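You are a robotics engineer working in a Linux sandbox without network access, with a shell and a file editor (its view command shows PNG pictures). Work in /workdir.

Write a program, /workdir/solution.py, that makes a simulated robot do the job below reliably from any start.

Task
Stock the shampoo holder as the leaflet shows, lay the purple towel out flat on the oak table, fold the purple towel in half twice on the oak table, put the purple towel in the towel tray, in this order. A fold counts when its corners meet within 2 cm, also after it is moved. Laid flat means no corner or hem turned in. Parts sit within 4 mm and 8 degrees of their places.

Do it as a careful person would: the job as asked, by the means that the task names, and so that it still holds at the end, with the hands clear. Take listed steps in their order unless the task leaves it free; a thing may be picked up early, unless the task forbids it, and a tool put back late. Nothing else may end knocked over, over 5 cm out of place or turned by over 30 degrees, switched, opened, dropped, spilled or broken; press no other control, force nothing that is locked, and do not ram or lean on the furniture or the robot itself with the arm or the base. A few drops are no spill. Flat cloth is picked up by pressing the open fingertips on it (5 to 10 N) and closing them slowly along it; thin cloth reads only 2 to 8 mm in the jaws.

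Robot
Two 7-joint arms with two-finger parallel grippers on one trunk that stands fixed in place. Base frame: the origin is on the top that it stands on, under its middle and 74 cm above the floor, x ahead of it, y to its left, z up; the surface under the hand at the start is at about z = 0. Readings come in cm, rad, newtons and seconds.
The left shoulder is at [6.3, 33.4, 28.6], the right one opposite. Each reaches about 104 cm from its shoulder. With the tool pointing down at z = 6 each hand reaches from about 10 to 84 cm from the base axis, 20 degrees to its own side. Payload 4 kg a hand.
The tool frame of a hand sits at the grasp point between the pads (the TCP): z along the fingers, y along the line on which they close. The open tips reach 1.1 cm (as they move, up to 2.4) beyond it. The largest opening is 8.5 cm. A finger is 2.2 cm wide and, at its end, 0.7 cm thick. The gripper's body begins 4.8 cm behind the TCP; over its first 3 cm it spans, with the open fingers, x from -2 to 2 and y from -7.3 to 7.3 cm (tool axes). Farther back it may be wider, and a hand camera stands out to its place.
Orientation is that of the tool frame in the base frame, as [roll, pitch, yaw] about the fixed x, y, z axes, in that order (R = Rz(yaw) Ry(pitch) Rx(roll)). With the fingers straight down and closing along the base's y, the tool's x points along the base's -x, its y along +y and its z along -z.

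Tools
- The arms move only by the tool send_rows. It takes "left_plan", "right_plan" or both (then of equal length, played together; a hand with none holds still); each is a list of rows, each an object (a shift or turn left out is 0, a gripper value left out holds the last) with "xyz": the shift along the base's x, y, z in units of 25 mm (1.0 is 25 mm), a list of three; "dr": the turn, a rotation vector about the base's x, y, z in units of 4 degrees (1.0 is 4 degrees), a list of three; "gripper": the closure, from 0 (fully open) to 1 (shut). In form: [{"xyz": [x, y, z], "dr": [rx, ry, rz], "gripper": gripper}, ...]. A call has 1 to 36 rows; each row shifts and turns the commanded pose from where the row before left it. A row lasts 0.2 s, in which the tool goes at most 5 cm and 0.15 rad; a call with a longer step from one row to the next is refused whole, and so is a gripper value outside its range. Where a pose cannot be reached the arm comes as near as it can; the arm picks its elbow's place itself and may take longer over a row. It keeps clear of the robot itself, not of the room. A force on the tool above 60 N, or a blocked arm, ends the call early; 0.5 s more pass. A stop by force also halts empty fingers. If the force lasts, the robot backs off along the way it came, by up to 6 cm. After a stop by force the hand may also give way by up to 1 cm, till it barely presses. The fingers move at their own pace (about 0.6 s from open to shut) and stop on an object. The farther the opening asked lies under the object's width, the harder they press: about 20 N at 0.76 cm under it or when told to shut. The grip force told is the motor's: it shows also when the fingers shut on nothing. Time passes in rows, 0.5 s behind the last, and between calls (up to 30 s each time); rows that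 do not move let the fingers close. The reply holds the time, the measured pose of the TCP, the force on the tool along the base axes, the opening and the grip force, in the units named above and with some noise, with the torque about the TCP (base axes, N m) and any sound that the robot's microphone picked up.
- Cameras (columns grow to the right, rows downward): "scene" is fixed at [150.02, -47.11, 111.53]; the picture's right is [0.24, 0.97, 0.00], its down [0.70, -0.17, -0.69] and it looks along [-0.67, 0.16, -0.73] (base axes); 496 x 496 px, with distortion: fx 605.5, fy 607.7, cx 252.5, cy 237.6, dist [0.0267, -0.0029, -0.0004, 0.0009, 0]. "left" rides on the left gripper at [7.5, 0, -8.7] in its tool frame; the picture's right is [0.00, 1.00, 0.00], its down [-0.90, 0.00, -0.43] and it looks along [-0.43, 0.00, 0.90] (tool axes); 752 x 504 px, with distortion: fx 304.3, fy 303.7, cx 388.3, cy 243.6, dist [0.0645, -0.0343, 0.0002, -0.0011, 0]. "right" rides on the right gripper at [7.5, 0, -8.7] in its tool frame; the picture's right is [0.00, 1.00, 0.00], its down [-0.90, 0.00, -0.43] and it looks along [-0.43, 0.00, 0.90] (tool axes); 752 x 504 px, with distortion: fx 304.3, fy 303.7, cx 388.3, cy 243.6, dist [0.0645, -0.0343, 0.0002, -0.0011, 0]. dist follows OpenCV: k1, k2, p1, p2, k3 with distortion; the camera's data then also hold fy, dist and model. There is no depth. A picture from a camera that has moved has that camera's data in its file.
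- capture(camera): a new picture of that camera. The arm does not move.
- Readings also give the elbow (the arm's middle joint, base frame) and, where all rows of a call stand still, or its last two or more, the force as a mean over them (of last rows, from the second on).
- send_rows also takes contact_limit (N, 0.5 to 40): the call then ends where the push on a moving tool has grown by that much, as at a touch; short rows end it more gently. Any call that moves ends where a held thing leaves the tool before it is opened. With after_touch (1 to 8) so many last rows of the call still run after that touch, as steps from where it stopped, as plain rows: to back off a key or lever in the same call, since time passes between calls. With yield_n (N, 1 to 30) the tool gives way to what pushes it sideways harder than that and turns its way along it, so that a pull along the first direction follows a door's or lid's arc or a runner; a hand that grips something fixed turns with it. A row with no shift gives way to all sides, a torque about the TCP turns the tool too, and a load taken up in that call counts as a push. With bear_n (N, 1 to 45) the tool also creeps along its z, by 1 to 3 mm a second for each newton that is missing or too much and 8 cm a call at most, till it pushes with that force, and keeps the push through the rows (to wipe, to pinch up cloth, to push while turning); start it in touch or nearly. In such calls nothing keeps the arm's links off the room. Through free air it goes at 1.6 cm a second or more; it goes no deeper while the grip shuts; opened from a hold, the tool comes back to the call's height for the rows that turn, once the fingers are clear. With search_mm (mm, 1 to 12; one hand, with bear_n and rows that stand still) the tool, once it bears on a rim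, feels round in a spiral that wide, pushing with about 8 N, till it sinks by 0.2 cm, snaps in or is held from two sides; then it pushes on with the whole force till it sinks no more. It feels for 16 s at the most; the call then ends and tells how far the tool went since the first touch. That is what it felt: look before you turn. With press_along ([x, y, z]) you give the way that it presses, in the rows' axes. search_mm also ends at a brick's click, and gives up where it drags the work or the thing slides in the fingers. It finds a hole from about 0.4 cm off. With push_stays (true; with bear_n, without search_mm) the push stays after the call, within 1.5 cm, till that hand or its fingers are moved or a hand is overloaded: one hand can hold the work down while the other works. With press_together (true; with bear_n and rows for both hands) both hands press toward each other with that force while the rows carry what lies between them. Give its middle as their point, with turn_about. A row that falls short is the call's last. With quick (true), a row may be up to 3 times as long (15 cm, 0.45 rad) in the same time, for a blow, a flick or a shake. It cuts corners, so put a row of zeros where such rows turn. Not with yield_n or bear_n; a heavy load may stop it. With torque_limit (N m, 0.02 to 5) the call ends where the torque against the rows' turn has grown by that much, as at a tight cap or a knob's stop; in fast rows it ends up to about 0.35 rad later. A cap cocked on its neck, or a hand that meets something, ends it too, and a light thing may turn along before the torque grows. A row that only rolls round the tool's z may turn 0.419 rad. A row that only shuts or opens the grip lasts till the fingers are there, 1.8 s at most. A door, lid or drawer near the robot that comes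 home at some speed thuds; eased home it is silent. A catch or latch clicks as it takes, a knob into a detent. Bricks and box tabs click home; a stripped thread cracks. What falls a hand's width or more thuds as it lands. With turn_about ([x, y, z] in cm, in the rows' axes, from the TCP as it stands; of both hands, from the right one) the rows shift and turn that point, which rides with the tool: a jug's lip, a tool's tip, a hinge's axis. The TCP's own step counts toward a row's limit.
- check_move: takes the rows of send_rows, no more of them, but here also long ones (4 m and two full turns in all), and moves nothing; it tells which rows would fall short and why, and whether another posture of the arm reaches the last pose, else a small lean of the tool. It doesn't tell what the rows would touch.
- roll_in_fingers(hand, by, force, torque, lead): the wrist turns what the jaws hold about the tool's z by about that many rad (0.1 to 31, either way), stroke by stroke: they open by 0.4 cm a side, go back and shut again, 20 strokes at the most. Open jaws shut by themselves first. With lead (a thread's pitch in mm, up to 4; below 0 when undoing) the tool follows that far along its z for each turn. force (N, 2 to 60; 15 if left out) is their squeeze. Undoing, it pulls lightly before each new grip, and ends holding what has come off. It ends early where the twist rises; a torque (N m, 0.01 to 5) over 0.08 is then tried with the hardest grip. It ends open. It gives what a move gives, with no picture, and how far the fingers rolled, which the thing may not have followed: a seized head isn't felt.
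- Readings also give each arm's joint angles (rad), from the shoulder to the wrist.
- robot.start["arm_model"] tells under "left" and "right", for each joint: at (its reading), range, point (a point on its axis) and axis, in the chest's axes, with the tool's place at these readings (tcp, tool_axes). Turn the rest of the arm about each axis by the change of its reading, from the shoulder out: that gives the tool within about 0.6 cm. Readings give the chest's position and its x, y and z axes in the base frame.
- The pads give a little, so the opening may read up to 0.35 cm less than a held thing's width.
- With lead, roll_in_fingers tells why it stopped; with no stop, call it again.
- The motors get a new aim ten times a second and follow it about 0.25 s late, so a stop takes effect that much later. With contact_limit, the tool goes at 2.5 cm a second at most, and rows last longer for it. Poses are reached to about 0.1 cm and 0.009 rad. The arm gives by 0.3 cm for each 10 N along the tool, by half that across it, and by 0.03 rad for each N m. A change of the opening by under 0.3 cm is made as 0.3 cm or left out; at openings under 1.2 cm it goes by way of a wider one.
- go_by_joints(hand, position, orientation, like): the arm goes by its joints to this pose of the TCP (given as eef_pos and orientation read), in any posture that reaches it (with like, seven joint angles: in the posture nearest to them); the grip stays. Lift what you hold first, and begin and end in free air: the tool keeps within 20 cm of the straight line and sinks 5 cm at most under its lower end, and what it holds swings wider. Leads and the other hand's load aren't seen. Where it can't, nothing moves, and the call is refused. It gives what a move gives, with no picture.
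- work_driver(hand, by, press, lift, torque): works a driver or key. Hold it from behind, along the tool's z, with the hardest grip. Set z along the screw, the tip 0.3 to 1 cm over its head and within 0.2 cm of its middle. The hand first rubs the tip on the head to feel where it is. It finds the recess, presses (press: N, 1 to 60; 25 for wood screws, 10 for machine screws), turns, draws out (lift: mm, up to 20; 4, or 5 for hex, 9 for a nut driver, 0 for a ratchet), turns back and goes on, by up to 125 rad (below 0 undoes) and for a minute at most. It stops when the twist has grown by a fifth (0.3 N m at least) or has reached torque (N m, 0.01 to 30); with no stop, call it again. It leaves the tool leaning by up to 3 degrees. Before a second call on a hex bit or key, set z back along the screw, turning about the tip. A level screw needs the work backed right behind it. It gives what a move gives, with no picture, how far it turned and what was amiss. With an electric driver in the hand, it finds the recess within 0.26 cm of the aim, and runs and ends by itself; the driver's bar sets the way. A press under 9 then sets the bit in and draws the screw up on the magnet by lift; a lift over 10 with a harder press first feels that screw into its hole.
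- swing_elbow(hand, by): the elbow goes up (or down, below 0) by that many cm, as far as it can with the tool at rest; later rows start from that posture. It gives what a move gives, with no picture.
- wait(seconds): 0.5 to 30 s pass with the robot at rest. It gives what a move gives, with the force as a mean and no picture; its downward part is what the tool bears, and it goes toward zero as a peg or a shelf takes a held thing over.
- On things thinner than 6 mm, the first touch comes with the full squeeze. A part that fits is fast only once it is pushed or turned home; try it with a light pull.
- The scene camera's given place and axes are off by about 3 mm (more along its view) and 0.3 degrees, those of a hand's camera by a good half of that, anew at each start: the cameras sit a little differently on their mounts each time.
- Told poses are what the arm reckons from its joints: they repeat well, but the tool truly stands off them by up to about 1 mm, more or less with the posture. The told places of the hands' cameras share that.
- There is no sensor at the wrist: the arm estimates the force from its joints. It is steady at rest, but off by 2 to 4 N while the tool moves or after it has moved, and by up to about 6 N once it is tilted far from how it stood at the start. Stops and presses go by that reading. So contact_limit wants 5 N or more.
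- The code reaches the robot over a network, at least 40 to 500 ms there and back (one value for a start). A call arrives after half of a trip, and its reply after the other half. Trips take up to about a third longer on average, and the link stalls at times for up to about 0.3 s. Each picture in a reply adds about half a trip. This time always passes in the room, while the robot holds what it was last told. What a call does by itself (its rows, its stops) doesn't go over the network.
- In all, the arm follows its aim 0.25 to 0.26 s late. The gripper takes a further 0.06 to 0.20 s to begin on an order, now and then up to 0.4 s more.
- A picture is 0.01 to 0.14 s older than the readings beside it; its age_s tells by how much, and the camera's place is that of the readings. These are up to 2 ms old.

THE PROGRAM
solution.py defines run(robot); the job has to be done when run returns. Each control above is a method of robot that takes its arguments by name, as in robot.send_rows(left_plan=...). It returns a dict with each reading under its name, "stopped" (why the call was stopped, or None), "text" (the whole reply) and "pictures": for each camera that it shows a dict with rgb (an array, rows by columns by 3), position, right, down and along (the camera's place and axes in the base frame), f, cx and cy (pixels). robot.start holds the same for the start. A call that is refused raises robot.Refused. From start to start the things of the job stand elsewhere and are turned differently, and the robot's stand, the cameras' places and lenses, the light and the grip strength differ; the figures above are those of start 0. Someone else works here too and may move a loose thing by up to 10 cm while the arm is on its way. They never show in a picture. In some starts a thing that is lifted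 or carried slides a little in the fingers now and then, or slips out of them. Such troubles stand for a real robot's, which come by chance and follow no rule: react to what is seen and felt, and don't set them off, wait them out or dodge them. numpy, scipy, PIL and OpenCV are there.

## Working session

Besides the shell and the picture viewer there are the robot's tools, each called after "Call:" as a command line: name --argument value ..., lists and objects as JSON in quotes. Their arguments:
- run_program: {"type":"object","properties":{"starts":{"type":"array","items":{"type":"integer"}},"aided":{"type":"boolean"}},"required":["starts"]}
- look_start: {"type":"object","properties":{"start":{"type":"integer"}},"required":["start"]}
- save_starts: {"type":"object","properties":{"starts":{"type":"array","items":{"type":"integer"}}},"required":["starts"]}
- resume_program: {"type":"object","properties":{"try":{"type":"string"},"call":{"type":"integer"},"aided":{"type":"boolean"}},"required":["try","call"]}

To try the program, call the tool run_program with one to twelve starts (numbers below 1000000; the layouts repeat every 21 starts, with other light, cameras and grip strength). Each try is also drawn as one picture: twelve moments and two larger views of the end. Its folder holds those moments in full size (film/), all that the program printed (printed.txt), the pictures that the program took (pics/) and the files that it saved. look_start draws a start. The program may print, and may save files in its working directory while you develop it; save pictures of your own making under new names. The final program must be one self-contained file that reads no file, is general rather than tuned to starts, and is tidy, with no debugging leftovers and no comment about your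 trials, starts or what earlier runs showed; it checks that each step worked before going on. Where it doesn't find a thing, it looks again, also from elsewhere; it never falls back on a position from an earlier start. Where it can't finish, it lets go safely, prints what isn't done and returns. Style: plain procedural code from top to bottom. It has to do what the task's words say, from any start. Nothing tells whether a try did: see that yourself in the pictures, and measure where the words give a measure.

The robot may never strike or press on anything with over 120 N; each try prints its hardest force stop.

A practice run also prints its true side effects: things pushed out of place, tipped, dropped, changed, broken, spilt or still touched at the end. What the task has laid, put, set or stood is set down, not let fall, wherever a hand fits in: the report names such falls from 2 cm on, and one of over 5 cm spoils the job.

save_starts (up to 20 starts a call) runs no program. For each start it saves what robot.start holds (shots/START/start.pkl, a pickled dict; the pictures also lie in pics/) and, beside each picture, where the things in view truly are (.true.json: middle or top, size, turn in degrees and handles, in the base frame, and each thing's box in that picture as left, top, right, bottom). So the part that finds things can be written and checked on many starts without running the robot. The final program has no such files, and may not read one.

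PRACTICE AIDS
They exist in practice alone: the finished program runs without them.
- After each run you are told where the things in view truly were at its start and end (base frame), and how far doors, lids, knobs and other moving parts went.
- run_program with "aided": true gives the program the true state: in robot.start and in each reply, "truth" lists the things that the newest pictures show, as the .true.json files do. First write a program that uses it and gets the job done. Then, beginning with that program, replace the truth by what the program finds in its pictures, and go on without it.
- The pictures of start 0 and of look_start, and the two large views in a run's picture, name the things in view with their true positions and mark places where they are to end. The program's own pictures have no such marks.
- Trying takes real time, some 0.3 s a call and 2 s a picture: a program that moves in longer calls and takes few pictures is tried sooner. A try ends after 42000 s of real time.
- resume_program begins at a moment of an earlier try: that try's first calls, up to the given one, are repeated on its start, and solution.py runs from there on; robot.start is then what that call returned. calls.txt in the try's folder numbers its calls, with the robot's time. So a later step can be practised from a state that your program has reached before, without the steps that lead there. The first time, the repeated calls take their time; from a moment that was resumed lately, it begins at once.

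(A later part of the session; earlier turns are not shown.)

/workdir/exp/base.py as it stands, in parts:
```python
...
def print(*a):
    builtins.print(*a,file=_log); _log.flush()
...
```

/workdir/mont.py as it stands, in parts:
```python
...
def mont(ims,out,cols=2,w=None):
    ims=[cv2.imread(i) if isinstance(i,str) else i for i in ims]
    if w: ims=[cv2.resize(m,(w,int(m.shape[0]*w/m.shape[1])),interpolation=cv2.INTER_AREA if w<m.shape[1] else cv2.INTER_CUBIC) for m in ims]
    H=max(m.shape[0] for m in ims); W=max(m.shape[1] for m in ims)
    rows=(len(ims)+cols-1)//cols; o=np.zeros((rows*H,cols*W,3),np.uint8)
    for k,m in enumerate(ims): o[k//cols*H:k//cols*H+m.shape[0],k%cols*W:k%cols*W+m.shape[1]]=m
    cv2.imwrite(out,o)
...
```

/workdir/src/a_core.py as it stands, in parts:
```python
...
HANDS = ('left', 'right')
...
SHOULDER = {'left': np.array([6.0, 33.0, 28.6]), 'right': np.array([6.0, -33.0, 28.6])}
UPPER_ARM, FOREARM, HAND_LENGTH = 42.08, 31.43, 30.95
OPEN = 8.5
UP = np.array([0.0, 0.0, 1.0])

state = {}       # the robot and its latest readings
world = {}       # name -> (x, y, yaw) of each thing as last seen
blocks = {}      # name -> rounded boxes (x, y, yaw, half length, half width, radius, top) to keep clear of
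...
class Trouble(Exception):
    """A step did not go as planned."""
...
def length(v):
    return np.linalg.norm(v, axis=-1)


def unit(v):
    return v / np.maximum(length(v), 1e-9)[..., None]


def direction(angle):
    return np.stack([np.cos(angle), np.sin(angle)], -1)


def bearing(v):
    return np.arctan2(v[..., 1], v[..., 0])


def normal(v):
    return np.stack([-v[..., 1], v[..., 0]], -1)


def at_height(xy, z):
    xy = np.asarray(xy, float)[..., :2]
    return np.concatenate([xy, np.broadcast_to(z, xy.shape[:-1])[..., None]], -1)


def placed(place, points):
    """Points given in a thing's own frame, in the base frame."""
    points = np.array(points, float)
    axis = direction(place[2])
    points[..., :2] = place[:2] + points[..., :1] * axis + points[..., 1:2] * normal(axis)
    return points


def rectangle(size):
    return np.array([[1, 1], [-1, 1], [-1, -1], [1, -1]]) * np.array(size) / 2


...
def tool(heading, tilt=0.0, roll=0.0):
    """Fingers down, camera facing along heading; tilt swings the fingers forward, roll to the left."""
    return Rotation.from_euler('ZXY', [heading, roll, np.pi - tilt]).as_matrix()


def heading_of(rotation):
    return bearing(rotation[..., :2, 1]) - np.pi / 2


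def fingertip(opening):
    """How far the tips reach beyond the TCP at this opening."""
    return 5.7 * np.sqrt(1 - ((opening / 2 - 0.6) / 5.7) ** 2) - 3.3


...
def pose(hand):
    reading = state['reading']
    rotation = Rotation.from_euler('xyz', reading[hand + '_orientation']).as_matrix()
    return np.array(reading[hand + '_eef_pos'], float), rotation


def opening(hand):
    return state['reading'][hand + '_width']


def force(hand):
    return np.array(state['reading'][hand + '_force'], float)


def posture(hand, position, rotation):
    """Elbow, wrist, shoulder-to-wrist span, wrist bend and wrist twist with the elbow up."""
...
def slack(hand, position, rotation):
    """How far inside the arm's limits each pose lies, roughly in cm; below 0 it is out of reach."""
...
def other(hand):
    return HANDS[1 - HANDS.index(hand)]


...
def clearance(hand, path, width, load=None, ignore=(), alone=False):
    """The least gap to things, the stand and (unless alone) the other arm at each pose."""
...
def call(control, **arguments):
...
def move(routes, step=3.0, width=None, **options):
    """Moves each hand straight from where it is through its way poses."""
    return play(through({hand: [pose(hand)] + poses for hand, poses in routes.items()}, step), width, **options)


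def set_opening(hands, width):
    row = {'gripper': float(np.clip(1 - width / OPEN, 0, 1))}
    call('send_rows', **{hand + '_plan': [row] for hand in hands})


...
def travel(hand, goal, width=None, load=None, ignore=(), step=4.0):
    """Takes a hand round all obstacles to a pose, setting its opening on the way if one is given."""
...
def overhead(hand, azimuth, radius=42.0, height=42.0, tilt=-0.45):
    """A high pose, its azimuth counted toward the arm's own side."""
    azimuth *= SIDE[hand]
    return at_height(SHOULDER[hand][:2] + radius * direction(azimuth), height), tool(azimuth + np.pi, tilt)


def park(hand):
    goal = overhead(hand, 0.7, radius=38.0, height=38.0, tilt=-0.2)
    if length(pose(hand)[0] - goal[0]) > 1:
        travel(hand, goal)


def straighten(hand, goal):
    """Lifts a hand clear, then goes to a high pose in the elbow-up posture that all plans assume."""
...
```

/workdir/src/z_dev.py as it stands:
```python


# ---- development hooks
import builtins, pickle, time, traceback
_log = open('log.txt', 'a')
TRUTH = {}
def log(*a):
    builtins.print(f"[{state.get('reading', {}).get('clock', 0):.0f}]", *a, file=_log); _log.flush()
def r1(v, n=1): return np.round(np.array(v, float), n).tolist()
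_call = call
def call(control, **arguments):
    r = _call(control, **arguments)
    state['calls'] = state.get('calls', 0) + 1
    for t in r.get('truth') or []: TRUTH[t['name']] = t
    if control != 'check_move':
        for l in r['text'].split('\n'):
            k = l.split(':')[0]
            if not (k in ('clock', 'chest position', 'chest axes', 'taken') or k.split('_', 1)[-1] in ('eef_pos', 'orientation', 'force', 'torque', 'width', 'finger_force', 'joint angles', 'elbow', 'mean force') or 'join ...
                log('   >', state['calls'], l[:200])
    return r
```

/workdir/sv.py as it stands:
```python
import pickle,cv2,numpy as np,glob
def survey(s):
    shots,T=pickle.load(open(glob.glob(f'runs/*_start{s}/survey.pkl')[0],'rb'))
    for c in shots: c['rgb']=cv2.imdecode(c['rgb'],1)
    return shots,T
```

View /workdir/v/m.png

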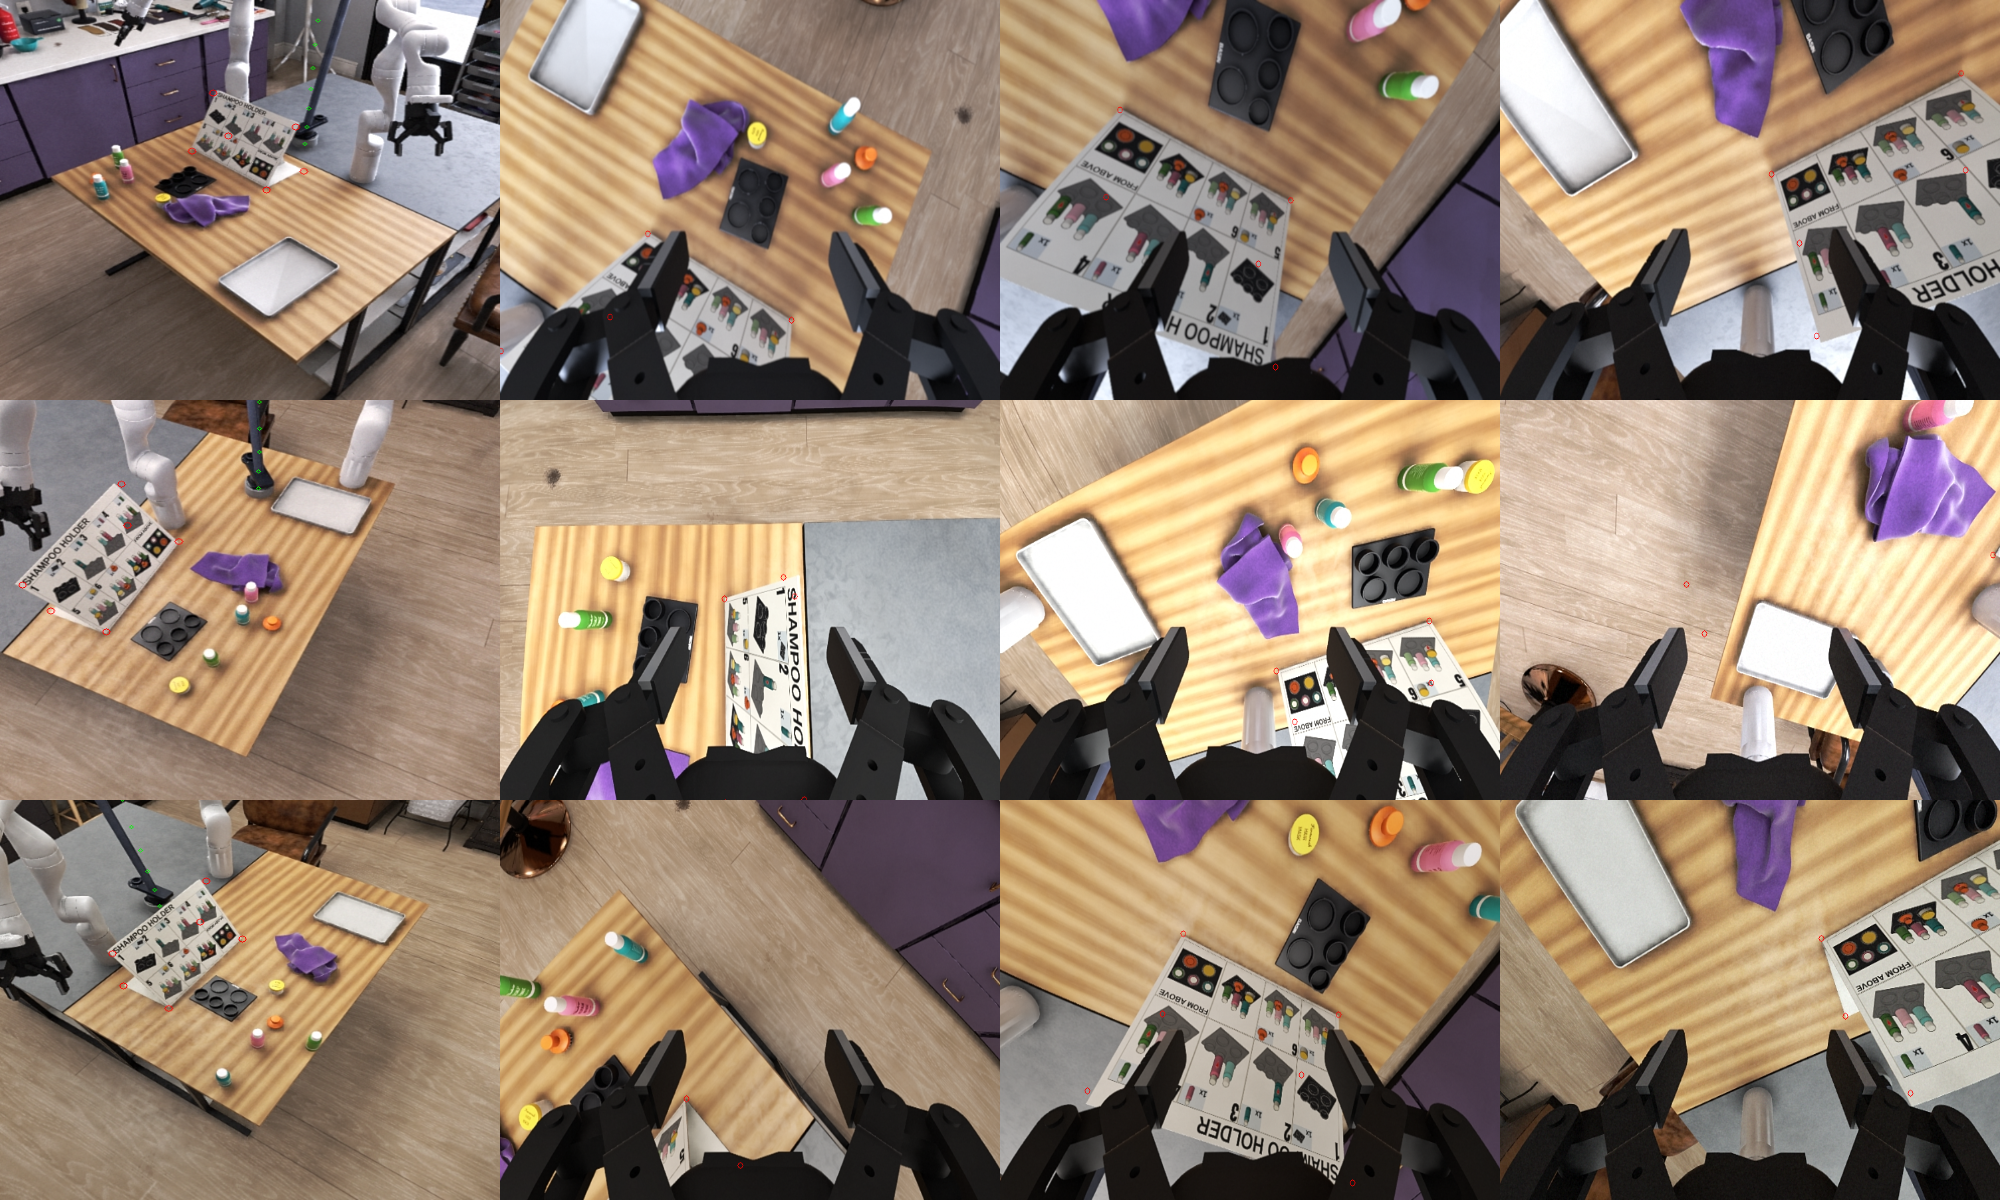

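```bash
cd /workdir && cat > src/b_see.py <<'EOF'


# ---------------------------------------------------------------- the things of the job

TABLE, TRAY, LEAFLET, HOLDER = (119.0, 73.5), (20.0, 29.0), (42.0, 19.3), (17.6, 14.0)
LEAFLET_TOP = (-4.3, 26.5)

# In the leaflet's order. Sections are (radius, bottom, top); seats are in the holder's frame, its label at -y.
BOTTLE = dict(sections=[(1.9, 0.0, 8.8), (1.35, 8.8, 11.5)], coloured=(2.5, 5.0, 8.0), grip=(1.9, 7.8), ring=(2.35, 3.0))
PARTS = {
    'shampoo bottle': dict(BOTTLE, colour='teal', seat=(-6.0, 3.7)),
    'rinse bottle': dict(BOTTLE, colour='pink', seat=(0.0, 3.7)),
    'tonic bottle': dict(BOTTLE, colour='green', seat=(6.0, 3.7)),
    'mask tub': dict(sections=[(2.45, 0.0, 4.2)], coloured=(4.2,), grip=(2.45, 4.2), ring=(2.9, 1.7),
                     colour='yellow', seat=(-3.9, -2.7)),
    'scalp brush': dict(sections=[(2.6, 1.0, 2.4), (1.2, 2.4, 4.7)], coloured=(2.5, 4.0), grip=(1.2, 5.0), ring=(3.05, 1.7),
                        colour='orange', seat=(3.9, -2.7)),
}
# Range of hue in degrees and least saturation, in the plane of log(red / green) and log(blue / green).
COLOURS = {'teal': (150, 215, 0.35), 'pink': (-8, 36, 0.25), 'green': (-140, -102, 0.5),
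           'yellow': (-101, -72, 0.6), 'orange': (-69, -30, 0.85), 'purple': (41, 85, 0.25)}
CELL = 0.5
GRID = np.stack(np.meshgrid(np.arange(-50, 110, CELL), np.arange(-100, 100, CELL)), -1)


# ---------------------------------------------------------------- pictures

def ramp(value, middle, width):
    return np.clip(0.5 + (value - middle) / width, 0, 1).astype(np.float32)


def project(view, points):
    """Pixel places of points; those behind the camera or far outside its field land off the picture."""
    x, y, z = np.moveaxis((points - view['position']) @ view['axes'].T, -1, 0)
    x, y = x / np.maximum(z, 1e-3), y / np.maximum(z, 1e-3)
    far = (x * x + y * y > 2.4) | (z < 1)
    x, y = np.where(far, 0, x), np.where(far, 0, y)
    k1, k2, p1, p2, k3 = view['dist']
    r = x * x + y * y
    gain = 1 + r * (k1 + r * (k2 + r * k3))
    column = view['f'] * (x * gain + 2 * p1 * x * y + p2 * (r + 2 * x * x)) + view['cx']
    row = view['fy'] * (y * gain + p1 * (r + 2 * y * y) + 2 * p2 * x * y) + view['cy']
    return np.where(far[..., None], -50.0, np.stack([column, row], -1))


def sample(view, layer, points):
    """A layer's values where the points show in the view, and whether they show there."""
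    pixels = np.moveaxis(project(view, points)[..., ::-1], -1, 0)
    return [ndimage.map_coordinates(view[name], pixels, order=order) for name, order in ((layer, 1), ('usable', 0))]


def blank_out(view, points):
    """Marks the convex outline of some points as unusable."""
    local = (points - view['position']) @ view['axes'].T
    pixels = local[:, :2] / np.maximum(local[:, 2:], 0.3) * view['f'] * 1.015 + (view['cx'], view['cy'])
    cv2.fillConvexPoly(view['usable'], cv2.convexHull(np.clip(pixels, -9999, 9999).astype(np.int32)), 0)


def digest(camera, picture):
    """A picture as a view: the camera's data and one layer, from 0 to 1, for each kind of surface."""
    view = {key: picture[key] for key in ('f', 'cx', 'cy')}
    view.update(camera=camera, fy=picture.get('fy', picture['f']), dist=picture.get('dist', np.zeros(5)),
                axes=np.array([picture[key] for key in ('right', 'down', 'along')], float))
    view['position'] = np.array(picture['position'], float) + state.get(('mount', camera), np.zeros(3)) @ view['axes']
    rgb = cv2.GaussianBlur(np.asarray(picture['rgb'], np.float32), (0, 0), 0.7) + 6
    red, blue = np.log(rgb[..., 0] / rgb[..., 1]), np.log(rgb[..., 2] / rgb[..., 1])
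    light = rgb.max(-1)
    wood = (red > 0.05) & (red < 0.5) & (blue < -0.27) & (blue > -0.6) & (light > 90)
    oak_red, oak_blue, oak_light = [np.median(x[wood]) for x in (red, blue, light)] if wood.sum() > 500 else (0.23, -0.38, 190)
    red = red - np.clip(oak_red + 0.6 * oak_blue, -0.05, 0.12)
    hue, saturation = np.degrees(np.arctan2(blue, red)), np.hypot(red, blue)
    for name, (low, high, least) in COLOURS.items():
        off = abs((hue - (low + high) / 2 + 180) % 360 - 180)
        view[name] = ramp(-off, (low - high) / 2, 8) * ramp(saturation, least, 0.3 * least) * ramp(light, 35, 20)
    view['dark'] = ramp(-light, -0.55 * oak_light, 0.3 * oak_light) * ramp(-saturation, -0.4, 0.15)
    view['pale'] = ramp(light, 0.5 * oak_light, 0.2 * oak_light) * ramp(-saturation, -0.18, 0.08)
    view['oak'] = (ramp(-blue, -0.62 * oak_blue, 0.08) * ramp(red, 0.0, 0.06) * ramp(light, 0.35 * oak_light, 20)
                   * (1 - view['yellow']) * (1 - view['orange']))
    view['thing'] = 1 - view['oak']
    view['light'] = light / oak_light
    view['usable'] = np.ones(light.shape, np.float32)
    if camera in HANDS:
        (position, rotation), width = pose(camera), opening(camera)
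        tip = fingertip(width) + 0.2
        finger = [(x * across, y, z) for x in (-1, 1) for across, z, sides in
                  ((1.3, tip, (width / 2 - 0.2, width / 2 + 1.0)), (1.7, tip - 4, (width / 2 - 0.3, width / 2 + 2.4)),
                   (2.3, -5.5, (1.0, 7.8))) for y in sides]
        palm = [(x, y, z) for x in (-2.3, 2.3) for y in (-9, 9) for z in (-4.7, -9)]
        for corners in (np.array(finger), np.array(finger) * (1, -1, 1), np.array(palm)):
            blank_out(view, position + corners @ rotation.T)
    return view


def look(camera):
    return digest(camera, call('capture', camera=camera)['pictures'][camera])


def from_above(views, layer, height=0.0):
    """A layer on the map's grid: its mean and its greatest value over the views, and where any of them sees."""
    values, seen = np.moveaxis([sample(view, layer, at_height(GRID, height)) for view in views], 1, 0)
    return (values * seen).sum(0) / np.maximum(seen.sum(0), 1), (values * seen).max(0), seen.max(0)


def within(place, size, points=GRID):
    """How far each point lies inside a rectangle."""
    offset, axis = points[..., :2] - place[:2], direction(place[2])
    return np.minimum(size[0] / 2 - abs(offset @ axis), size[1] / 2 - abs(offset @ normal(axis)))


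def find_rectangle(inside, around, size, border=3.0):
    """The place of the rectangle that best covers one map and is bordered by another, and its score up to 1."""
    side = int(np.hypot(*GRID.shape[:2]))
    inner, outer = [tuple(2 * int((extent / 2 + more) / CELL) + 1 for extent in size) for more in (0, border)]
    share = np.prod(inner) / np.prod(outer)
    best = (-np.inf, None)
    for yaw in np.radians(np.arange(0, 180, 3)):
        axes = np.array([direction(yaw), normal(direction(yaw))]).T
        mapping = np.c_[axes, np.array(GRID.shape[1::-1]) / 2 - axes @ (side / 2, side / 2)]
        first, second = [cv2.warpAffine(image.astype(np.float32), mapping, (side, side), flags=cv2.WARP_INVERSE_MAP)
                         for image in (inside, around)]
        score = (cv2.blur(first, inner) + (cv2.blur(second, outer) - share * cv2.blur(second, inner)) / (1 - share)) / 2
        _, top, _, cell = cv2.minMaxLoc(score)
        if top > best[0]:
            best = (top, np.r_[GRID[0, 0] + CELL * (mapping @ (*cell, 1)), yaw])
    return best[1], best[0]


def polygon_outline(corners, spacing=1.0):
    """Points along a polygon that runs anticlockwise seen from above, with their outward directions."""
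    points, outward = [], []
    face = unit(np.cross(corners[1] - corners[0], corners[2] - corners[1]))
    for start, end in zip(corners, np.roll(corners, -1, 0)):
        shares = np.linspace(0.08, 0.92, int(length(end - start) / spacing))[:, None]
        points.append(start + shares * (end - start))
        outward.append(np.tile(np.cross(unit(end - start), face), (len(shares), 1)))
    return np.concatenate(points), np.concatenate(outward)


def fit_outline(views, layer, place, outline, coarse, fine, turning=True):
    """Moves a place till the layer falls off most sharply across the thing's outline.

    outline(view, place) gives points and outward directions in the thing's frame.
    Returns the place and the mean fall, up to 1, along the part of the outline that is in view."""
    place, band = np.array(place, float), coarse
    moves = np.array([(x, y, t) for x in (0, -1, 1) for y in (0, -1, 1) for t in ((0, -1, 1) if turning else (0,))])
    while band >= fine:
        outlines = [outline(view, place) for view in views]
        radius = np.mean([length(points[:, :2]).mean() for points, _ in outlines])
        probes = [points + np.array([[-1, -0.6, -0.25], [1, 0.6, 0.25]])[..., None, None] * band * outward
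                  for points, outward in outlines]
        for _ in range(8):
            options = place + moves * (1, 1, 1 / radius) * band / 3
            fall, count = 0, 1e-6
            for view, points in zip(views, probes):
                values, seen = sample(view, layer, np.array([placed(option, points) for option in options]))
                seen = seen.min((0, 1, 2))
                fall, count = fall + (values[:, 0] - values[:, 1]).mean(1) @ seen, count + seen.sum()
            place = options[np.argmax(fall)]
            if np.argmax(fall) == 0:
                break
        band /= 2
    return place, fall.max() / count


def flat_outline(size, height, spacing=1.0):
    outline = polygon_outline(at_height(rectangle(size), height), spacing)
    return lambda view, place: outline


# ---------------------------------------------------------------- finding the things

def note(name, place):
    """Records where a thing stands and the room that it takes."""
    place = world[name] = np.array(place, float)

    def box(centre, size, top):
        return (*placed(place, centre), place[2], size[0] / 2, size[1] / 2, 0, top)

    if name in PARTS:
        base = 0.5 if name in state['stocked'] else 0.0
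        blocks[name] = [(*place, 0, 0, radius, base + top) for radius, _, top in PARTS[name]['sections']]
    elif name == 'holder':
        rings = [(*placed(place, part['seat']), 0, 0, 0, *part['ring']) for part in PARTS.values()]
        blocks[name] = [box((0, 0), HOLDER, 0.5)] + rings
    elif name == 'tray':
        rims = [box((side * (TRAY[0] / 2 - 0.3), 0), (0.6, TRAY[1]), 2.2) for side in (-1, 1)]
        blocks[name] = rims + [box((0, side * (TRAY[1] / 2 - 0.3)), (TRAY[0], 0.6), 2.2) for side in (-1, 1)]
    elif name == 'leaflet':
        fronts = np.linspace(LEAFLET[1] / 2, LEAFLET_TOP[0], 9)[:-1]
        tops = np.linspace(0, LEAFLET_TOP[1], 9)[1:]
        blocks[name] = [box((0, (front - 6.0) / 2), (LEAFLET[0], front + 6.0), top) for front, top in zip(fronts, tops)]
        blocks[name].append(box((0, 0), LEAFLET, 2.0))


def leaflet_card():
    x, foot, (back, top) = LEAFLET[0] / 2, LEAFLET[1] / 2, LEAFLET_TOP
    return np.array([(x, foot, 0), (-x, foot, 0), (-x, back, top), (x, back, top)])


def find_furniture(views):
    """Finds table, tray, leaflet and holder."""
    oak, bare, seen = from_above(views, 'oak')
    table, _ = find_rectangle(oak, 1 - oak, TABLE)
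    note('table', fit_outline(views, 'oak', table, flat_outline(TABLE, 0.0, 2.0), 3.0, 0.7)[0])
    on_table = within(world['table'], TABLE) > 0
    bare = bare * on_table
    covered = (1 - bare) * on_table * (1 - from_above(views, 'purple')[0])
    tray, tray_score = find_rectangle(covered * from_above(views, 'pale')[0], bare, TRAY)
    covered = covered * (within(tray, TRAY) < -1)
    leaflet, leaflet_score = find_rectangle(covered, bare, LEAFLET)
    card = polygon_outline(leaflet_card(), 1.5)
    fits = [fit_outline(views, 'thing', leaflet + (0, 0, flip), lambda *_: card, 4.0, 0.5) for flip in (0, np.pi)]
    leaflet = max(fits, key=lambda fit: fit[1])[0]
    covered = covered * (within(leaflet, LEAFLET) < -1)
    holder, holder_score = find_rectangle(covered * from_above(views, 'dark')[0], bare, HOLDER, 2.0)
    if min(tray_score, leaflet_score, holder_score) < 0.55:
        raise Trouble('the tray, the leaflet or the holder was not found')
    note('leaflet', leaflet)
    note('tray', fit_outline(views, 'thing', tray, flat_outline(TRAY, 1.5), 2.0, 0.25)[0])
    note('holder', fit_outline(views, 'dark', holder, flat_outline(HOLDER, 0.4), 1.0, 0.25)[0])
    return tray_score, leaflet_score, holder_score, [fit[1] for fit in fits]
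EOF
cat > t_see.py <<'EOF'
import sys,time
exec(open('src/a_core.py').read()+open('src/b_see.py').read())
from sv import *; from mont import mont
def views_of(s,ks=None):
    sh,T=survey(s); V=[]
    for k,c in enumerate(sh):
        if k==0 or (ks and k not in ks): continue
        if 'reading' in c: state['reading']=c['reading']
        V.append(digest(c['name'],c)); V[-1]['rgb']=c['rgb']
    return V,T
def err(name,t,per):
    c=t.get('centre') or t.get('top'); p=world[name]
    return f"{name} {np.round(p[:2]-c[:2],1).tolist()} {((np.degrees(p[2])-t['yaw']+per/2)%per-per/2):.1f}"
if __name__=='__main__':
  ims=[]
  for s in (42,43,23,45,46,47,48,49,50,51,52):
    V,T=views_of(s); state['stocked']=set(); t=time.time()
    try: sc=find_furniture(V)
    except Trouble as e: print(s,e); continue
    print(s,np.round(sc[:3],2),np.round(sc[3],2),err('table',T['oak table'],180),err('tray',T['towel tray'],180),err('leaflet',T['shampoo holder leaflet'],360),err('holder',T['shampoo holder'],180),round(time.time()-t,1))
    o,b,seen=from_above(V,'oak'); ims.append((np.dstack([from_above(V,'dark')[0],o,b])[::-1]*255).astype(np.uint8))
  v=V[4]; ims.append(cv2.resize((v['rgb'][...,::-1]*(0.5+0.5*v['usable'][...,None])+60*(1-v['usable'][...,None])).astype(np.uint8),(320,214)))
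  mont(ims,'v/m.png',6)
EOF
python3 t_see.py
```

```text
42 [0.93 0.77 0.93] [0.07 0.44] table [0.6, 0.3] 0.0 tray [-0.4, 0.6] 0.4 leaflet [-0.1, 0.1] -180.0 holder [-0.1, 0.1] 0.0 2.0
43 [0.94 0.77 0.89] [0.02 0.29] table [1.0, -0.5] -0.3 tray [0.2, 0.7] 0.4 leaflet [0.0, 3.4] -179.2 holder [-0.0, -0.0] -0.4 2.4
23 [0.96 0.78 0.93] [0.11 0.39] table [1.0, -1.0] -0.3 tray [0.1, 0.8] 0.4 leaflet [0.4, -0.1] -179.0 holder [0.1, -0.2] 0.5 2.2
45 [0.94 0.74 0.9 ] [0.03 0.41] table [1.2, -0.1] 0.0 tray [0.5, 0.2] -0.0 leaflet [0.3, -0.2] -179.8 holder [0.1, -0.1] 0.1 2.0
46 [0.92 0.82 0.94] [0.09 0.36] table [0.9, -0.3] -0.3 tray [0.1, 0.3] 0.0 leaflet [0.0, -0.1] -179.8 holder [0.2, -0.4] 0.0 2.1
47 [0.94 0.74 0.92] [0.11 0.46] table [1.1, 0.3] 0.0 tray [0.1, 0.6] 0.4 leaflet [0.3, -0.1] -179.8 holder [0.3, 0.1] -1.0 2.1
48 [0.97 0.84 0.93] [0.04 0.46] table [0.2, -0.2] 0.0 tray [-0.2, 0.2] 0.0 leaflet [0.2, 0.1] -180.0 holder [-0.1, -0.2] 0.0 1.9
49 [0.95 0.76 0.89] [0.05 0.44] table [1.2, 0.2] -0.3 tray [-0.0, 0.9] 0.2 leaflet [0.2, 0.2] -179.8 holder [0.3, 0.2] -0.1 1.9
50 [0.95 0.81 0.89] [0.08 0.44] table [0.7, -0.2] 0.0 tray [0.1, 0.2] 0.0 leaflet [0.2, 0.0] -180.0 holder [0.1, 0.1] -0.4 2.1
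51 [0.94 0.75 0.92] [0.03 0.38] table [0.5, 0.0] 0.0 tray [-0.1, 0.3] 0.0 leaflet [0.4, 0.2] 179.4 holder [0.2, -0.1] 0.1 1.9
52 [0.94 0.79 0.92] [0.06 0.53] table [0.3, -0.2] 0.3 tray [-0.3, -0.3] 0.0 leaflet [-0.1, 0.1] -179.2 holder [-0.1, 0.1] 0.1 2.4
```

View /workdir/v/m.png

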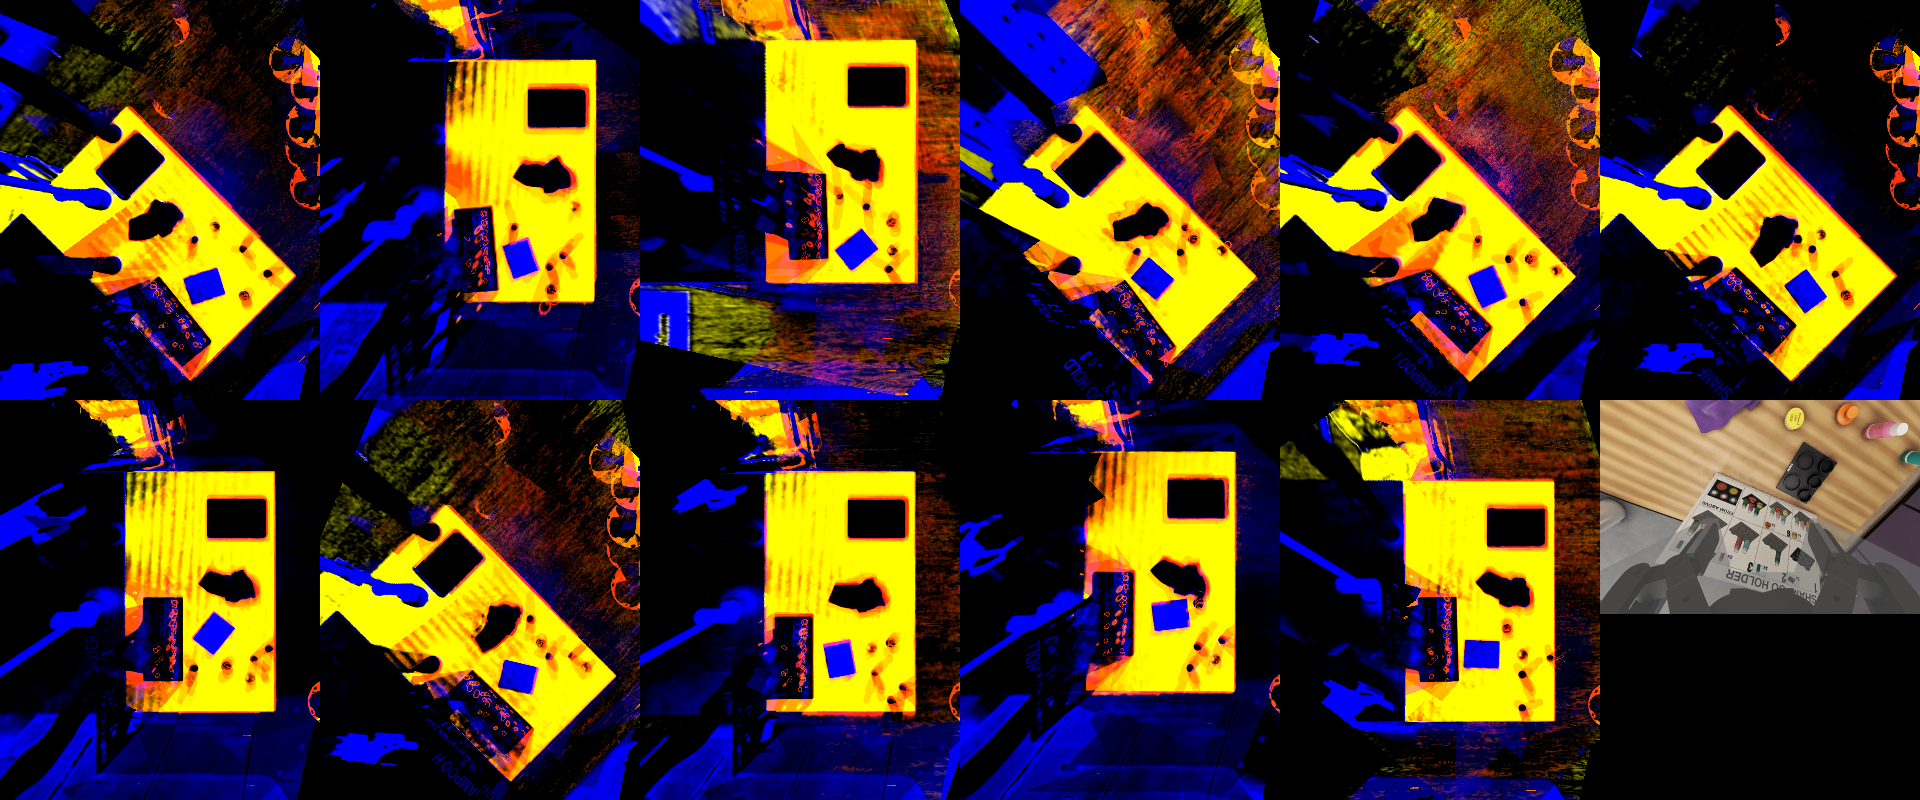

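```bash
cd /workdir && python3 - <<'EOF'
s=open('src/b_see.py').read()
s=s.replace("""    fits = [fit_outline(views, 'thing', leaflet + (0, 0, flip), lambda *_: card, 4.0, 0.5) for flip in (0, np.pi)]
""","""    guesses = [(*placed(leaflet, (shift, 0)), leaflet[2] + flip) for shift in (-5, 0, 5) for flip in (0, np.pi)]
    fits = [fit_outline(views, 'thing', guess, lambda *_: card, 3.0, 0.5) for guess in guesses]
""").replace("    return tray_score, leaflet_score, holder_score, [fit[1] for fit in fits]\n","")
s=s.replace("""            blank_out(view, position + corners @ rotation.T)
    return view
""","""            blank_out(view, position + corners @ rotation.T)
    return view


def without(view, names):
    \"\"\"The view with the leaflet's print, the holder's rings or some parts left out.\"\"\"
    view = dict(view, usable=view['usable'].copy())
    for name in names:
        if name == 'leaflet':
            blank_out(view, placed(world[name], leaflet_card()))
        for x, y, _, _, _, radius, top in blocks.get(name, []):
            if radius > 0:
                rim = (x, y) + (radius + 0.15) * direction(np.linspace(0, 2 * np.pi, 16, endpoint=False))
                blank_out(view, np.vstack([at_height(rim, 0.0), at_height(rim, top + 0.2)]))
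    return view
""")
s+='''

def round_outline(sections, base=0.0):
    """The outline of an upright stack of cylinders as each view sees it."""
    def outline(view, place):
        eye = view['position'] - at_height(place, 0.0)
        points, outward = [], []
        for radius, bottom, top in sections:
            graze = np.arccos(min(radius / length(eye[:2]), 1.0))
            angles = np.linspace(-np.pi, np.pi, 40, endpoint=False)
            heights = np.where(abs(angles) < graze, bottom, top)
            flank = np.arange(bottom, top, 0.4) if graze > 0.3 else np.zeros(0)
            angles = bearing(eye) + np.r_[angles, [graze] * len(flank), [-graze] * len(flank)]
            outward.append(at_height(direction(angles), 0.0))
            points.append(at_height(radius * direction(angles), base + np.r_[heights, flank, flank]))
        points, outward = np.concatenate(points), np.concatenate(outward)
        hidden = np.zeros(len(points), bool)
        for radius, bottom, top in sections:
            for height in base + np.linspace(bottom, top, 12):
                crossing = eye + (points - eye) * ((height - eye[2]) / (points[:, 2:] - eye[2]))
                hidden |= length(crossing[:, :2]) < radius - 0.08
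        return points[~hidden], outward[~hidden]
    return outline


def fit_part(views, name, place, coarse=1.6):
    """Where an upright part stands near a place, and how well its outline fits there."""
    views = [without(view, ['leaflet']) for view in views]
    outline = round_outline(PARTS[name]['sections'])
    return fit_outline(views, 'thing', (*place[:2], 0.0), outline, coarse, 0.09, turning=False)


def spot_part(views, name):
    """The place on the table over which the views agree best on a part's colour, and that agreement."""
    part, views = PARTS[name], [without(view, ['leaflet']) for view in views]
    cells = GRID[within(world['table'], TABLE) > -2]
    points = np.array([at_height(cells, height) for height in part['coloured']])
    values, seen = np.moveaxis([sample(view, part['colour'], points) for view in views], 1, 0)
    score = (values * seen).sum((0, 1)) / (seen.sum((0, 1)) + 0.5 * len(points))
    near = (score > 0.9 * score.max()) & (length(cells - cells[np.argmax(score)]) < 3)
    return (cells[near].mean(0) if near.any() else cells[0]), score.max()
'''
open('src/b_see.py','w').write(s)
EOF
cat > t_see2.py <<'EOF'
exec(open('t_see.py').read().split("if __name__")[0])
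TN={'shampoo bottle':'small shampoo bottle','rinse bottle':'small rinse bottle','tonic bottle':'scalp tonic bottle','mask tub':'small mask tub','scalp brush':'scalp brush'}
for s in (42,43,23,45,46,47,48,49,50,51,52):
    V,T=views_of(s); state['stocked']=set(); t=time.time()
    find_furniture(V); out=[err('leaflet',T['shampoo holder leaflet'],180)]
    for n in PARTS:
        p,sc=spot_part(V,n); q,f=fit_part(V[1:],n,p,0.8); c=np.array(T[TN[n]]['centre'][:2])
        out.append(f"{sc:.2f} {length(p-c):.1f} {f:.2f} {length(q[:2]-c):.1f}")
    print(s,' | '.join(out),round(time.time()-t,1))
EOF
python3 t_see2.py
```

```text
42 leaflet [-0.1, 0.3] 0.0 | 0.82 1.2 0.26 0.1 | 0.84 0.4 0.20 0.5 | 0.80 1.2 0.29 0.3 | 0.90 1.0 0.29 0.2 | 0.90 1.4 0.16 0.2 3.4
43 leaflet [0.4, -0.9] 0.2 | 0.84 1.0 0.23 0.3 | 0.85 1.2 0.20 0.2 | 0.81 1.0 0.18 0.5 | 0.93 0.4 0.25 0.1 | 0.83 1.4 0.09 0.4 3.7
23 leaflet [0.4, -0.1] 0.7 | 0.78 0.7 0.23 0.1 | 0.86 0.8 0.22 0.1 | 0.75 1.4 0.18 0.4 | 0.92 0.5 0.20 0.1 | 0.83 0.9 0.15 0.1 3.5
45 leaflet [0.3, -0.2] 0.2 | 0.88 1.0 0.24 0.1 | 0.81 1.1 0.25 0.3 | 0.82 1.2 0.21 0.3 | 0.93 0.8 0.24 0.4 | 0.79 0.5 0.10 0.2 3.4
46 leaflet [0.1, -0.3] -0.1 | 0.86 0.8 0.24 0.5 | 0.78 0.9 0.23 0.5 | 0.69 0.3 0.33 0.3 | 0.93 0.9 0.28 0.4 | 0.82 0.8 0.11 0.4 3.2
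47 leaflet [0.2, -0.1] -0.1 | 0.67 0.8 0.26 0.0 | 0.92 1.5 0.14 0.4 | 0.72 1.1 0.23 0.2 | 0.88 0.8 0.22 0.2 | 0.65 1.6 0.11 0.4 3.1
48 leaflet [0.0, 0.1] 0.0 | 0.77 0.1 0.12 0.1 | 0.91 1.5 0.18 0.3 | 0.86 1.0 0.23 0.1 | 0.93 0.6 0.24 0.1 | 0.68 1.0 0.09 0.1 4.2
49 leaflet [0.3, 0.0] -0.1 | 0.86 1.0 0.31 0.3 | 0.88 1.6 0.23 0.2 | 0.81 1.1 0.19 0.3 | 0.92 1.0 0.24 0.3 | 0.77 1.3 0.09 0.3 3.5
50 leaflet [0.1, 0.0] 0.0 | 0.91 0.8 0.20 0.1 | 0.91 0.8 0.19 0.2 | 0.79 1.0 0.24 0.1 | 0.92 0.1 0.18 0.3 | 0.74 1.2 0.12 0.2 3.4
51 leaflet [0.4, 0.0] -0.9 | 0.90 1.1 0.17 0.3 | 0.82 1.5 0.23 0.2 | 0.85 1.3 0.34 0.1 | 0.92 0.6 0.16 0.3 | 0.61 0.6 0.08 0.1 3.5
52 leaflet [-0.1, 0.1] 0.8 | 0.80 1.2 0.28 0.1 | 0.92 1.5 0.29 0.3 | 0.80 0.5 0.20 0.2 | 0.93 0.3 0.31 0.2 | 0.89 0.4 0.16 0.3 3.6
```

```bash
cd /workdir && python3 - <<'EOF'
s=open('src/b_see.py').read()
s=s.replace("""        band /= 2
    return place, fall.max() / count
""","""        if band > 0.35:
            quality = fall.max() / count
        band /= 2
    return place, quality
""")
s+='''

def survey():
    """Looks the table over with all cameras and notes where everything stands."""
    views = []
    for hand in ('right', 'left'):
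        for azimuth, radius, height, tilt in SURVEY:
            try:
                travel(hand, overhead(hand, azimuth, radius, height, tilt), OPEN)
                views.append(look(hand))
            except Trouble:
                straighten(hand, overhead(hand, *SURVEY[0]))
        park(hand)
    views.append(look('scene'))
    find_furniture(views)
    for name in PARTS:
        place, score = spot_part(views, name)
        if score > 0.25:
            note(name, fit_part(views, name, place, 0.8)[0])
    return views


def viewpoint(hand, target, height, headings=HEADINGS, tilts=(-0.25, -0.45, -0.05, -0.65)):
    """A free pose, near to the present one, with the hand's camera at a height straight above a point."""
    angles = np.array([(heading, tilt) for tilt in tilts for heading in headings])
    rotations = np.array([tool(*pair) for pair in angles])
    positions = at_height(target, height) - rotations @ CAMERA
    room = np.minimum(slack(hand, positions, rotations), clearance(hand, (positions, rotations), OPEN) - 2)
    twists = posture(hand, positions, rotations)[4] - posture(hand, *pose(hand))[4]
    best = np.argmax(3 * np.minimum(room, 1.0) - 0.3 * abs(twists) - 2 * abs(angles[:, 1] - tilts[0]))
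    return (positions[best], rotations[best]) if room[best] > 0 else None


def look_down(hand, target, height, **choices):
    """A view from straight above a point, taken from higher up or nearer by if need be."""
    inward = unit(SHOULDER[hand][:2] - target[:2])
    for shift, rise in ((0, 0), (0, 6), (5, 0), (0, 14), (10, 6), (-8, 10), (20, 14)):
        goal = viewpoint(hand, target[:2] + shift * inward, height + rise, **choices)
        if goal is not None:
            travel(hand, goal, OPEN)
            return look(hand)
    raise Trouble('no viewpoint is within reach')
'''
s=s.replace("CELL = 0.5\n","SURVEY = [(0.8, 44, 44, -0.55), (0.2, 50, 44, -0.55), (-0.45, 50, 44, -0.55), (-0.45, 46, 38, 0.0), (0.3, 46, 38, 0.0)]\nCELL = 0.5\n")
s=s.replace("grip=(1.9, 7.8)","grip=(3.8, 6.8)").replace("grip=(2.45, 4.2)","grip=(4.9, 2.9)").replace("grip=(1.2, 5.0)","grip=(2.4, 4.0)")
open('src/b_see.py','w').write(s)
s=open('src/a_core.py').read()
s=s.replace("OPEN = 8.5\n","CAMERA = np.array([7.5, 0.0, -8.7])\nOPEN = 8.5\nHEADINGS = np.radians(np.arange(0, 360, 15))\n")
open('src/a_core.py','w').write(s)
EOF
cat > src/c_stock.py <<'EOF'


# ---------------------------------------------------------------- stocking the holder

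PLATE = 0.45


def fit_holder(view, place):
    view = without(view, ['leaflet', 'holder'] + list(PARTS))
    return fit_outline([view], 'dark', place, flat_outline(HOLDER, PLATE, 0.4), 0.8, 0.09)


def calibrate(hand):
    """Looks at the holder from several sides, to learn how the camera sits and which way round the holder is."""
    views, fits = [], []
    start = bearing(world['holder'][:2] - SHOULDER[hand][:2])
    for turn, tilts in ((0.9, (-0.1, -0.3)), (2.4, (-0.7, -0.5)), (3.9, (-0.1, -0.3, -0.5)), (5.4, (-0.5, -0.3, -0.1))):
        views.append(look_down(hand, world['holder'], 27, headings=start + turn + np.arange(-0.45, 0.5, 0.15), tilts=tilts))
        fits.append(fit_holder(views[-1], world['holder'])[0])
    rows = [np.c_[np.zeros((3, 2)), np.diag([0.05, 0.05, 0.1])]]
    for view, fit in zip(views, fits):
        ray = at_height(fit, PLATE) - view['position']
        rows.append(np.c_[np.eye(2), -(view['axes'][:, :2] - np.outer(view['axes'][:, 2], ray[:2] / ray[2])).T])
    solution = np.linalg.lstsq(np.vstack(rows), np.r_[np.zeros(3), np.array(fits)[:, :2].ravel()], rcond=None)[0]
    log('calib', hand, r1(fits, 2), r1(solution, 2), r1(np.vstack(rows) @ solution - np.r_[np.zeros(3), np.array(fits)[:, :2].ravel()], 2))
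    state['mount', hand] = state.get(('mount', hand), 0) + solution[2:]
    place = np.r_[solution[:2], np.mean(fits, 0)[2]]
    label = np.array([(x, y, PLATE) for x in np.linspace(-1.4, 1.4, 20) for y in (-6.55, -6.35, -6.15)])
    sides = [place, place + (0, 0, np.pi)]
    light = [sum(np.prod(sample(view, 'light', placed(side, label)), 0).mean() for view in views) for side in sides]
    log('label', light)
    note('holder', sides[int(np.argmax(light))])


def seat(name):
    return placed(world['holder'], PARTS[name]['seat'])


def grip_pose(name, foot, rotation):
    """The TCP's position when the pads hold a part that stands on a point."""
    width, height = PARTS[name]['grip']
    return foot + height * UP - (fingertip(width) - 1.1) * rotation[..., 2]


def lift_to_clear(name):
    """How far above its grip the hand must be for the fingertips to clear a part."""
    return PARTS[name]['sections'][-1][2] - PARTS[name]['grip'][1] + 3.0


def grip_room(hand, name, foot, rotations, gap, rise):
    """How roomy each way of holding a part is, on the straight way down to it."""
    positions = grip_pose(name, foot, rotations) + np.linspace(0, rise, 6)[:, None, None] * UP
    path = positions, np.broadcast_to(rotations, (6, *rotations.shape))
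    free = clearance(hand, path, PARTS[name]['grip'][0] + gap, ignore=[name], alone=True).min(0)
    reach = slack(hand, *path).min(0)
    return np.minimum(free, 3.0) + np.minimum(reach, 4.0) / 2 - 20 * (np.maximum(0.1 - free, 0) + np.maximum(-reach, 0))


def plan_part(name):
    """The hand and the two rotations, equally tilted, with which to take a part and to put it in its seat."""
    best = (-np.inf,)
    for hand in HANDS:
        for tilt in (0.0, -0.15, 0.15, -0.3, 0.3, -0.45, 0.45, -0.6, 0.6, -0.75):
            rotations = np.array([tool(heading, tilt) for heading in HEADINGS])
            take = grip_room(hand, name, at_height(world[name], 0.0), rotations, 3.0, lift_to_clear(name))
            put = grip_room(hand, name, at_height(seat(name), PLATE), rotations, 1.6, 13.0)
            score = take.max() + put.max() - 4 * abs(tilt) + 3 * (('mount', hand) in state)
            if score > best[0]:
                best = (score, hand, rotations[np.argmax(take)], rotations[np.argmax(put)], tilt, take.max(), put.max())
    log('plan', name, best[1], r1(best[4:], 2), r1([heading_of(best[2]), heading_of(best[3])]))
    return best[1:4]


def stock(name):
    part = PARTS[name]
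    hand, take, put = plan_part(name)
    park(other(hand))
    if ('mount', hand) not in state:
        calibrate(hand)
        hand, take, put = plan_part(name)
    place, quality = fit_holder(look_down(hand, world['holder'], 27), world['holder'])
    log('holder', r1(place, 2), r1(quality, 2), TRUTH['shampoo holder']['centre'], TRUTH['shampoo holder']['yaw'])
    note('holder', place)
    view = look_down(hand, world[name], part['sections'][-1][2] + 17)
    place, quality = fit_part([view], name, world[name])
    log('nadir', r1(place[:2], 2), r1(quality, 2), tr(name))
    note(name, place)
    hand, take, put = plan_part(name)
    width, rise = part['grip'][0], lift_to_clear(name)
    travel(hand, (grip_pose(name, at_height(world[name], rise), take), take), width + 3.0)
    place, quality = fit_part([look(hand)], name, world[name])
    log('pre', r1(place[:2], 2), r1(quality, 2), tr(name))
    move({hand: [(grip_pose(name, at_height(world[name], 0.0), take), take)]}, 1.5)
    set_opening([hand], width - 0.8)
    log('grip', opening(hand), state['reading'][hand + '_finger_force'], r1(force(hand)), tr(name))
    look(hand)
    foot = take.T @ (at_height(world[name], 0.0) - pose(hand)[0])
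    load = np.array([(*(foot + height * take[2]), 0, radius) for radius, bottom, top in part['sections']
                     for height in np.arange(bottom + 1, top, 1.5)])
    del blocks[name]
    move({hand: [(pose(hand)[0] + 4 * UP, take)]}, 1.5)
    above = 13.0 if width < 4 and name != 'scalp brush' else 5.0
    travel(hand, (at_height(seat(name), above) - put @ foot, put), load=load, step=3.0)
    move({hand: [(at_height(seat(name), part['ring'][1] + 1.0) - put @ foot, put)]}, 1.5)
    look(hand)
    log('hover', r1(seat(name), 2), opening(hand), tr(name), true_seat(name))
    done = move({hand: [(at_height(seat(name), PLATE - 0.6) - put @ foot, put)]}, 0.25, contact_limit=6)
    log('down', done, r1(pose(hand)[0] + put @ foot, 2), r1(force(hand)), tr(name))
    set_opening([hand], width + 1.6)
    move({hand: [(pose(hand)[0] + rise * UP, put)]}, 2.0)
    state['stocked'].add(name)
    note(name, (*seat(name), 0))
    look(hand)
    log('left', tr(name), true_seat(name))
EOF
cat >> src/z_dev.py <<'EOF'
TN = {'shampoo bottle': 'small shampoo bottle', 'rinse bottle': 'small rinse bottle', 'tonic bottle': 'scalp tonic bottle', 'mask tub': 'small mask tub', 'scalp brush': 'scalp brush'}
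def tr(name):
    t = TRUTH.get(TN.get(name, name), {})
    return [t.get('centre')] + [(k, v) for k, v in t.items() if k not in ('name', 'centre', 'box', 'size', 'yaw')]
def true_seat(name):
    t = TRUTH.get('shampoo holder')
    return t and r1(placed(np.array([*t['centre'][:2], np.radians(t['yaw'])]), PARTS[name]['seat']), 2)
_digest = digest
def digest(camera, picture):
    v = _digest(camera, picture)
    state['shots'] = n = state.get('shots', 0) + 1
    keep = {k: picture[k] for k in picture if k != 'rgb'}
    pickle.dump(dict(keep, name=camera, png=cv2.imencode('.png', np.asarray(picture['rgb']))[1], truth=dict(TRUTH), world=dict(world), blocks=dict(blocks),
                     state={k: x for k, x in state.items() if k not in ('robot', 'reading')},
                     reading={k: x for k, x in state['reading'].items() if k not in ('pictures', 'truth')}), open(f'shot{n:03d}.pkl', 'wb'))
    log('   shot', n, camera, 'call', state.get('calls'))
    return v
EOF
cat > exp/s2.py <<'EOF'
def run(robot):
    state.update(robot=robot, reading=robot.start, stocked=set())
    for t in robot.start.get('truth') or []: TRUTH[t['name']] = t
    try:
        for h in HANDS: straighten(h, overhead(h, *SURVEY[0]))
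        survey()
        for n in PARTS: stock(n)
        look_down('right', world['holder'], 32)
    except Exception: log(traceback.format_exc())
EOF
cat src/a_core.py src/b_see.py src/c_stock.py src/z_dev.py exp/s2.py > solution.py
```

```text
(no output)
```

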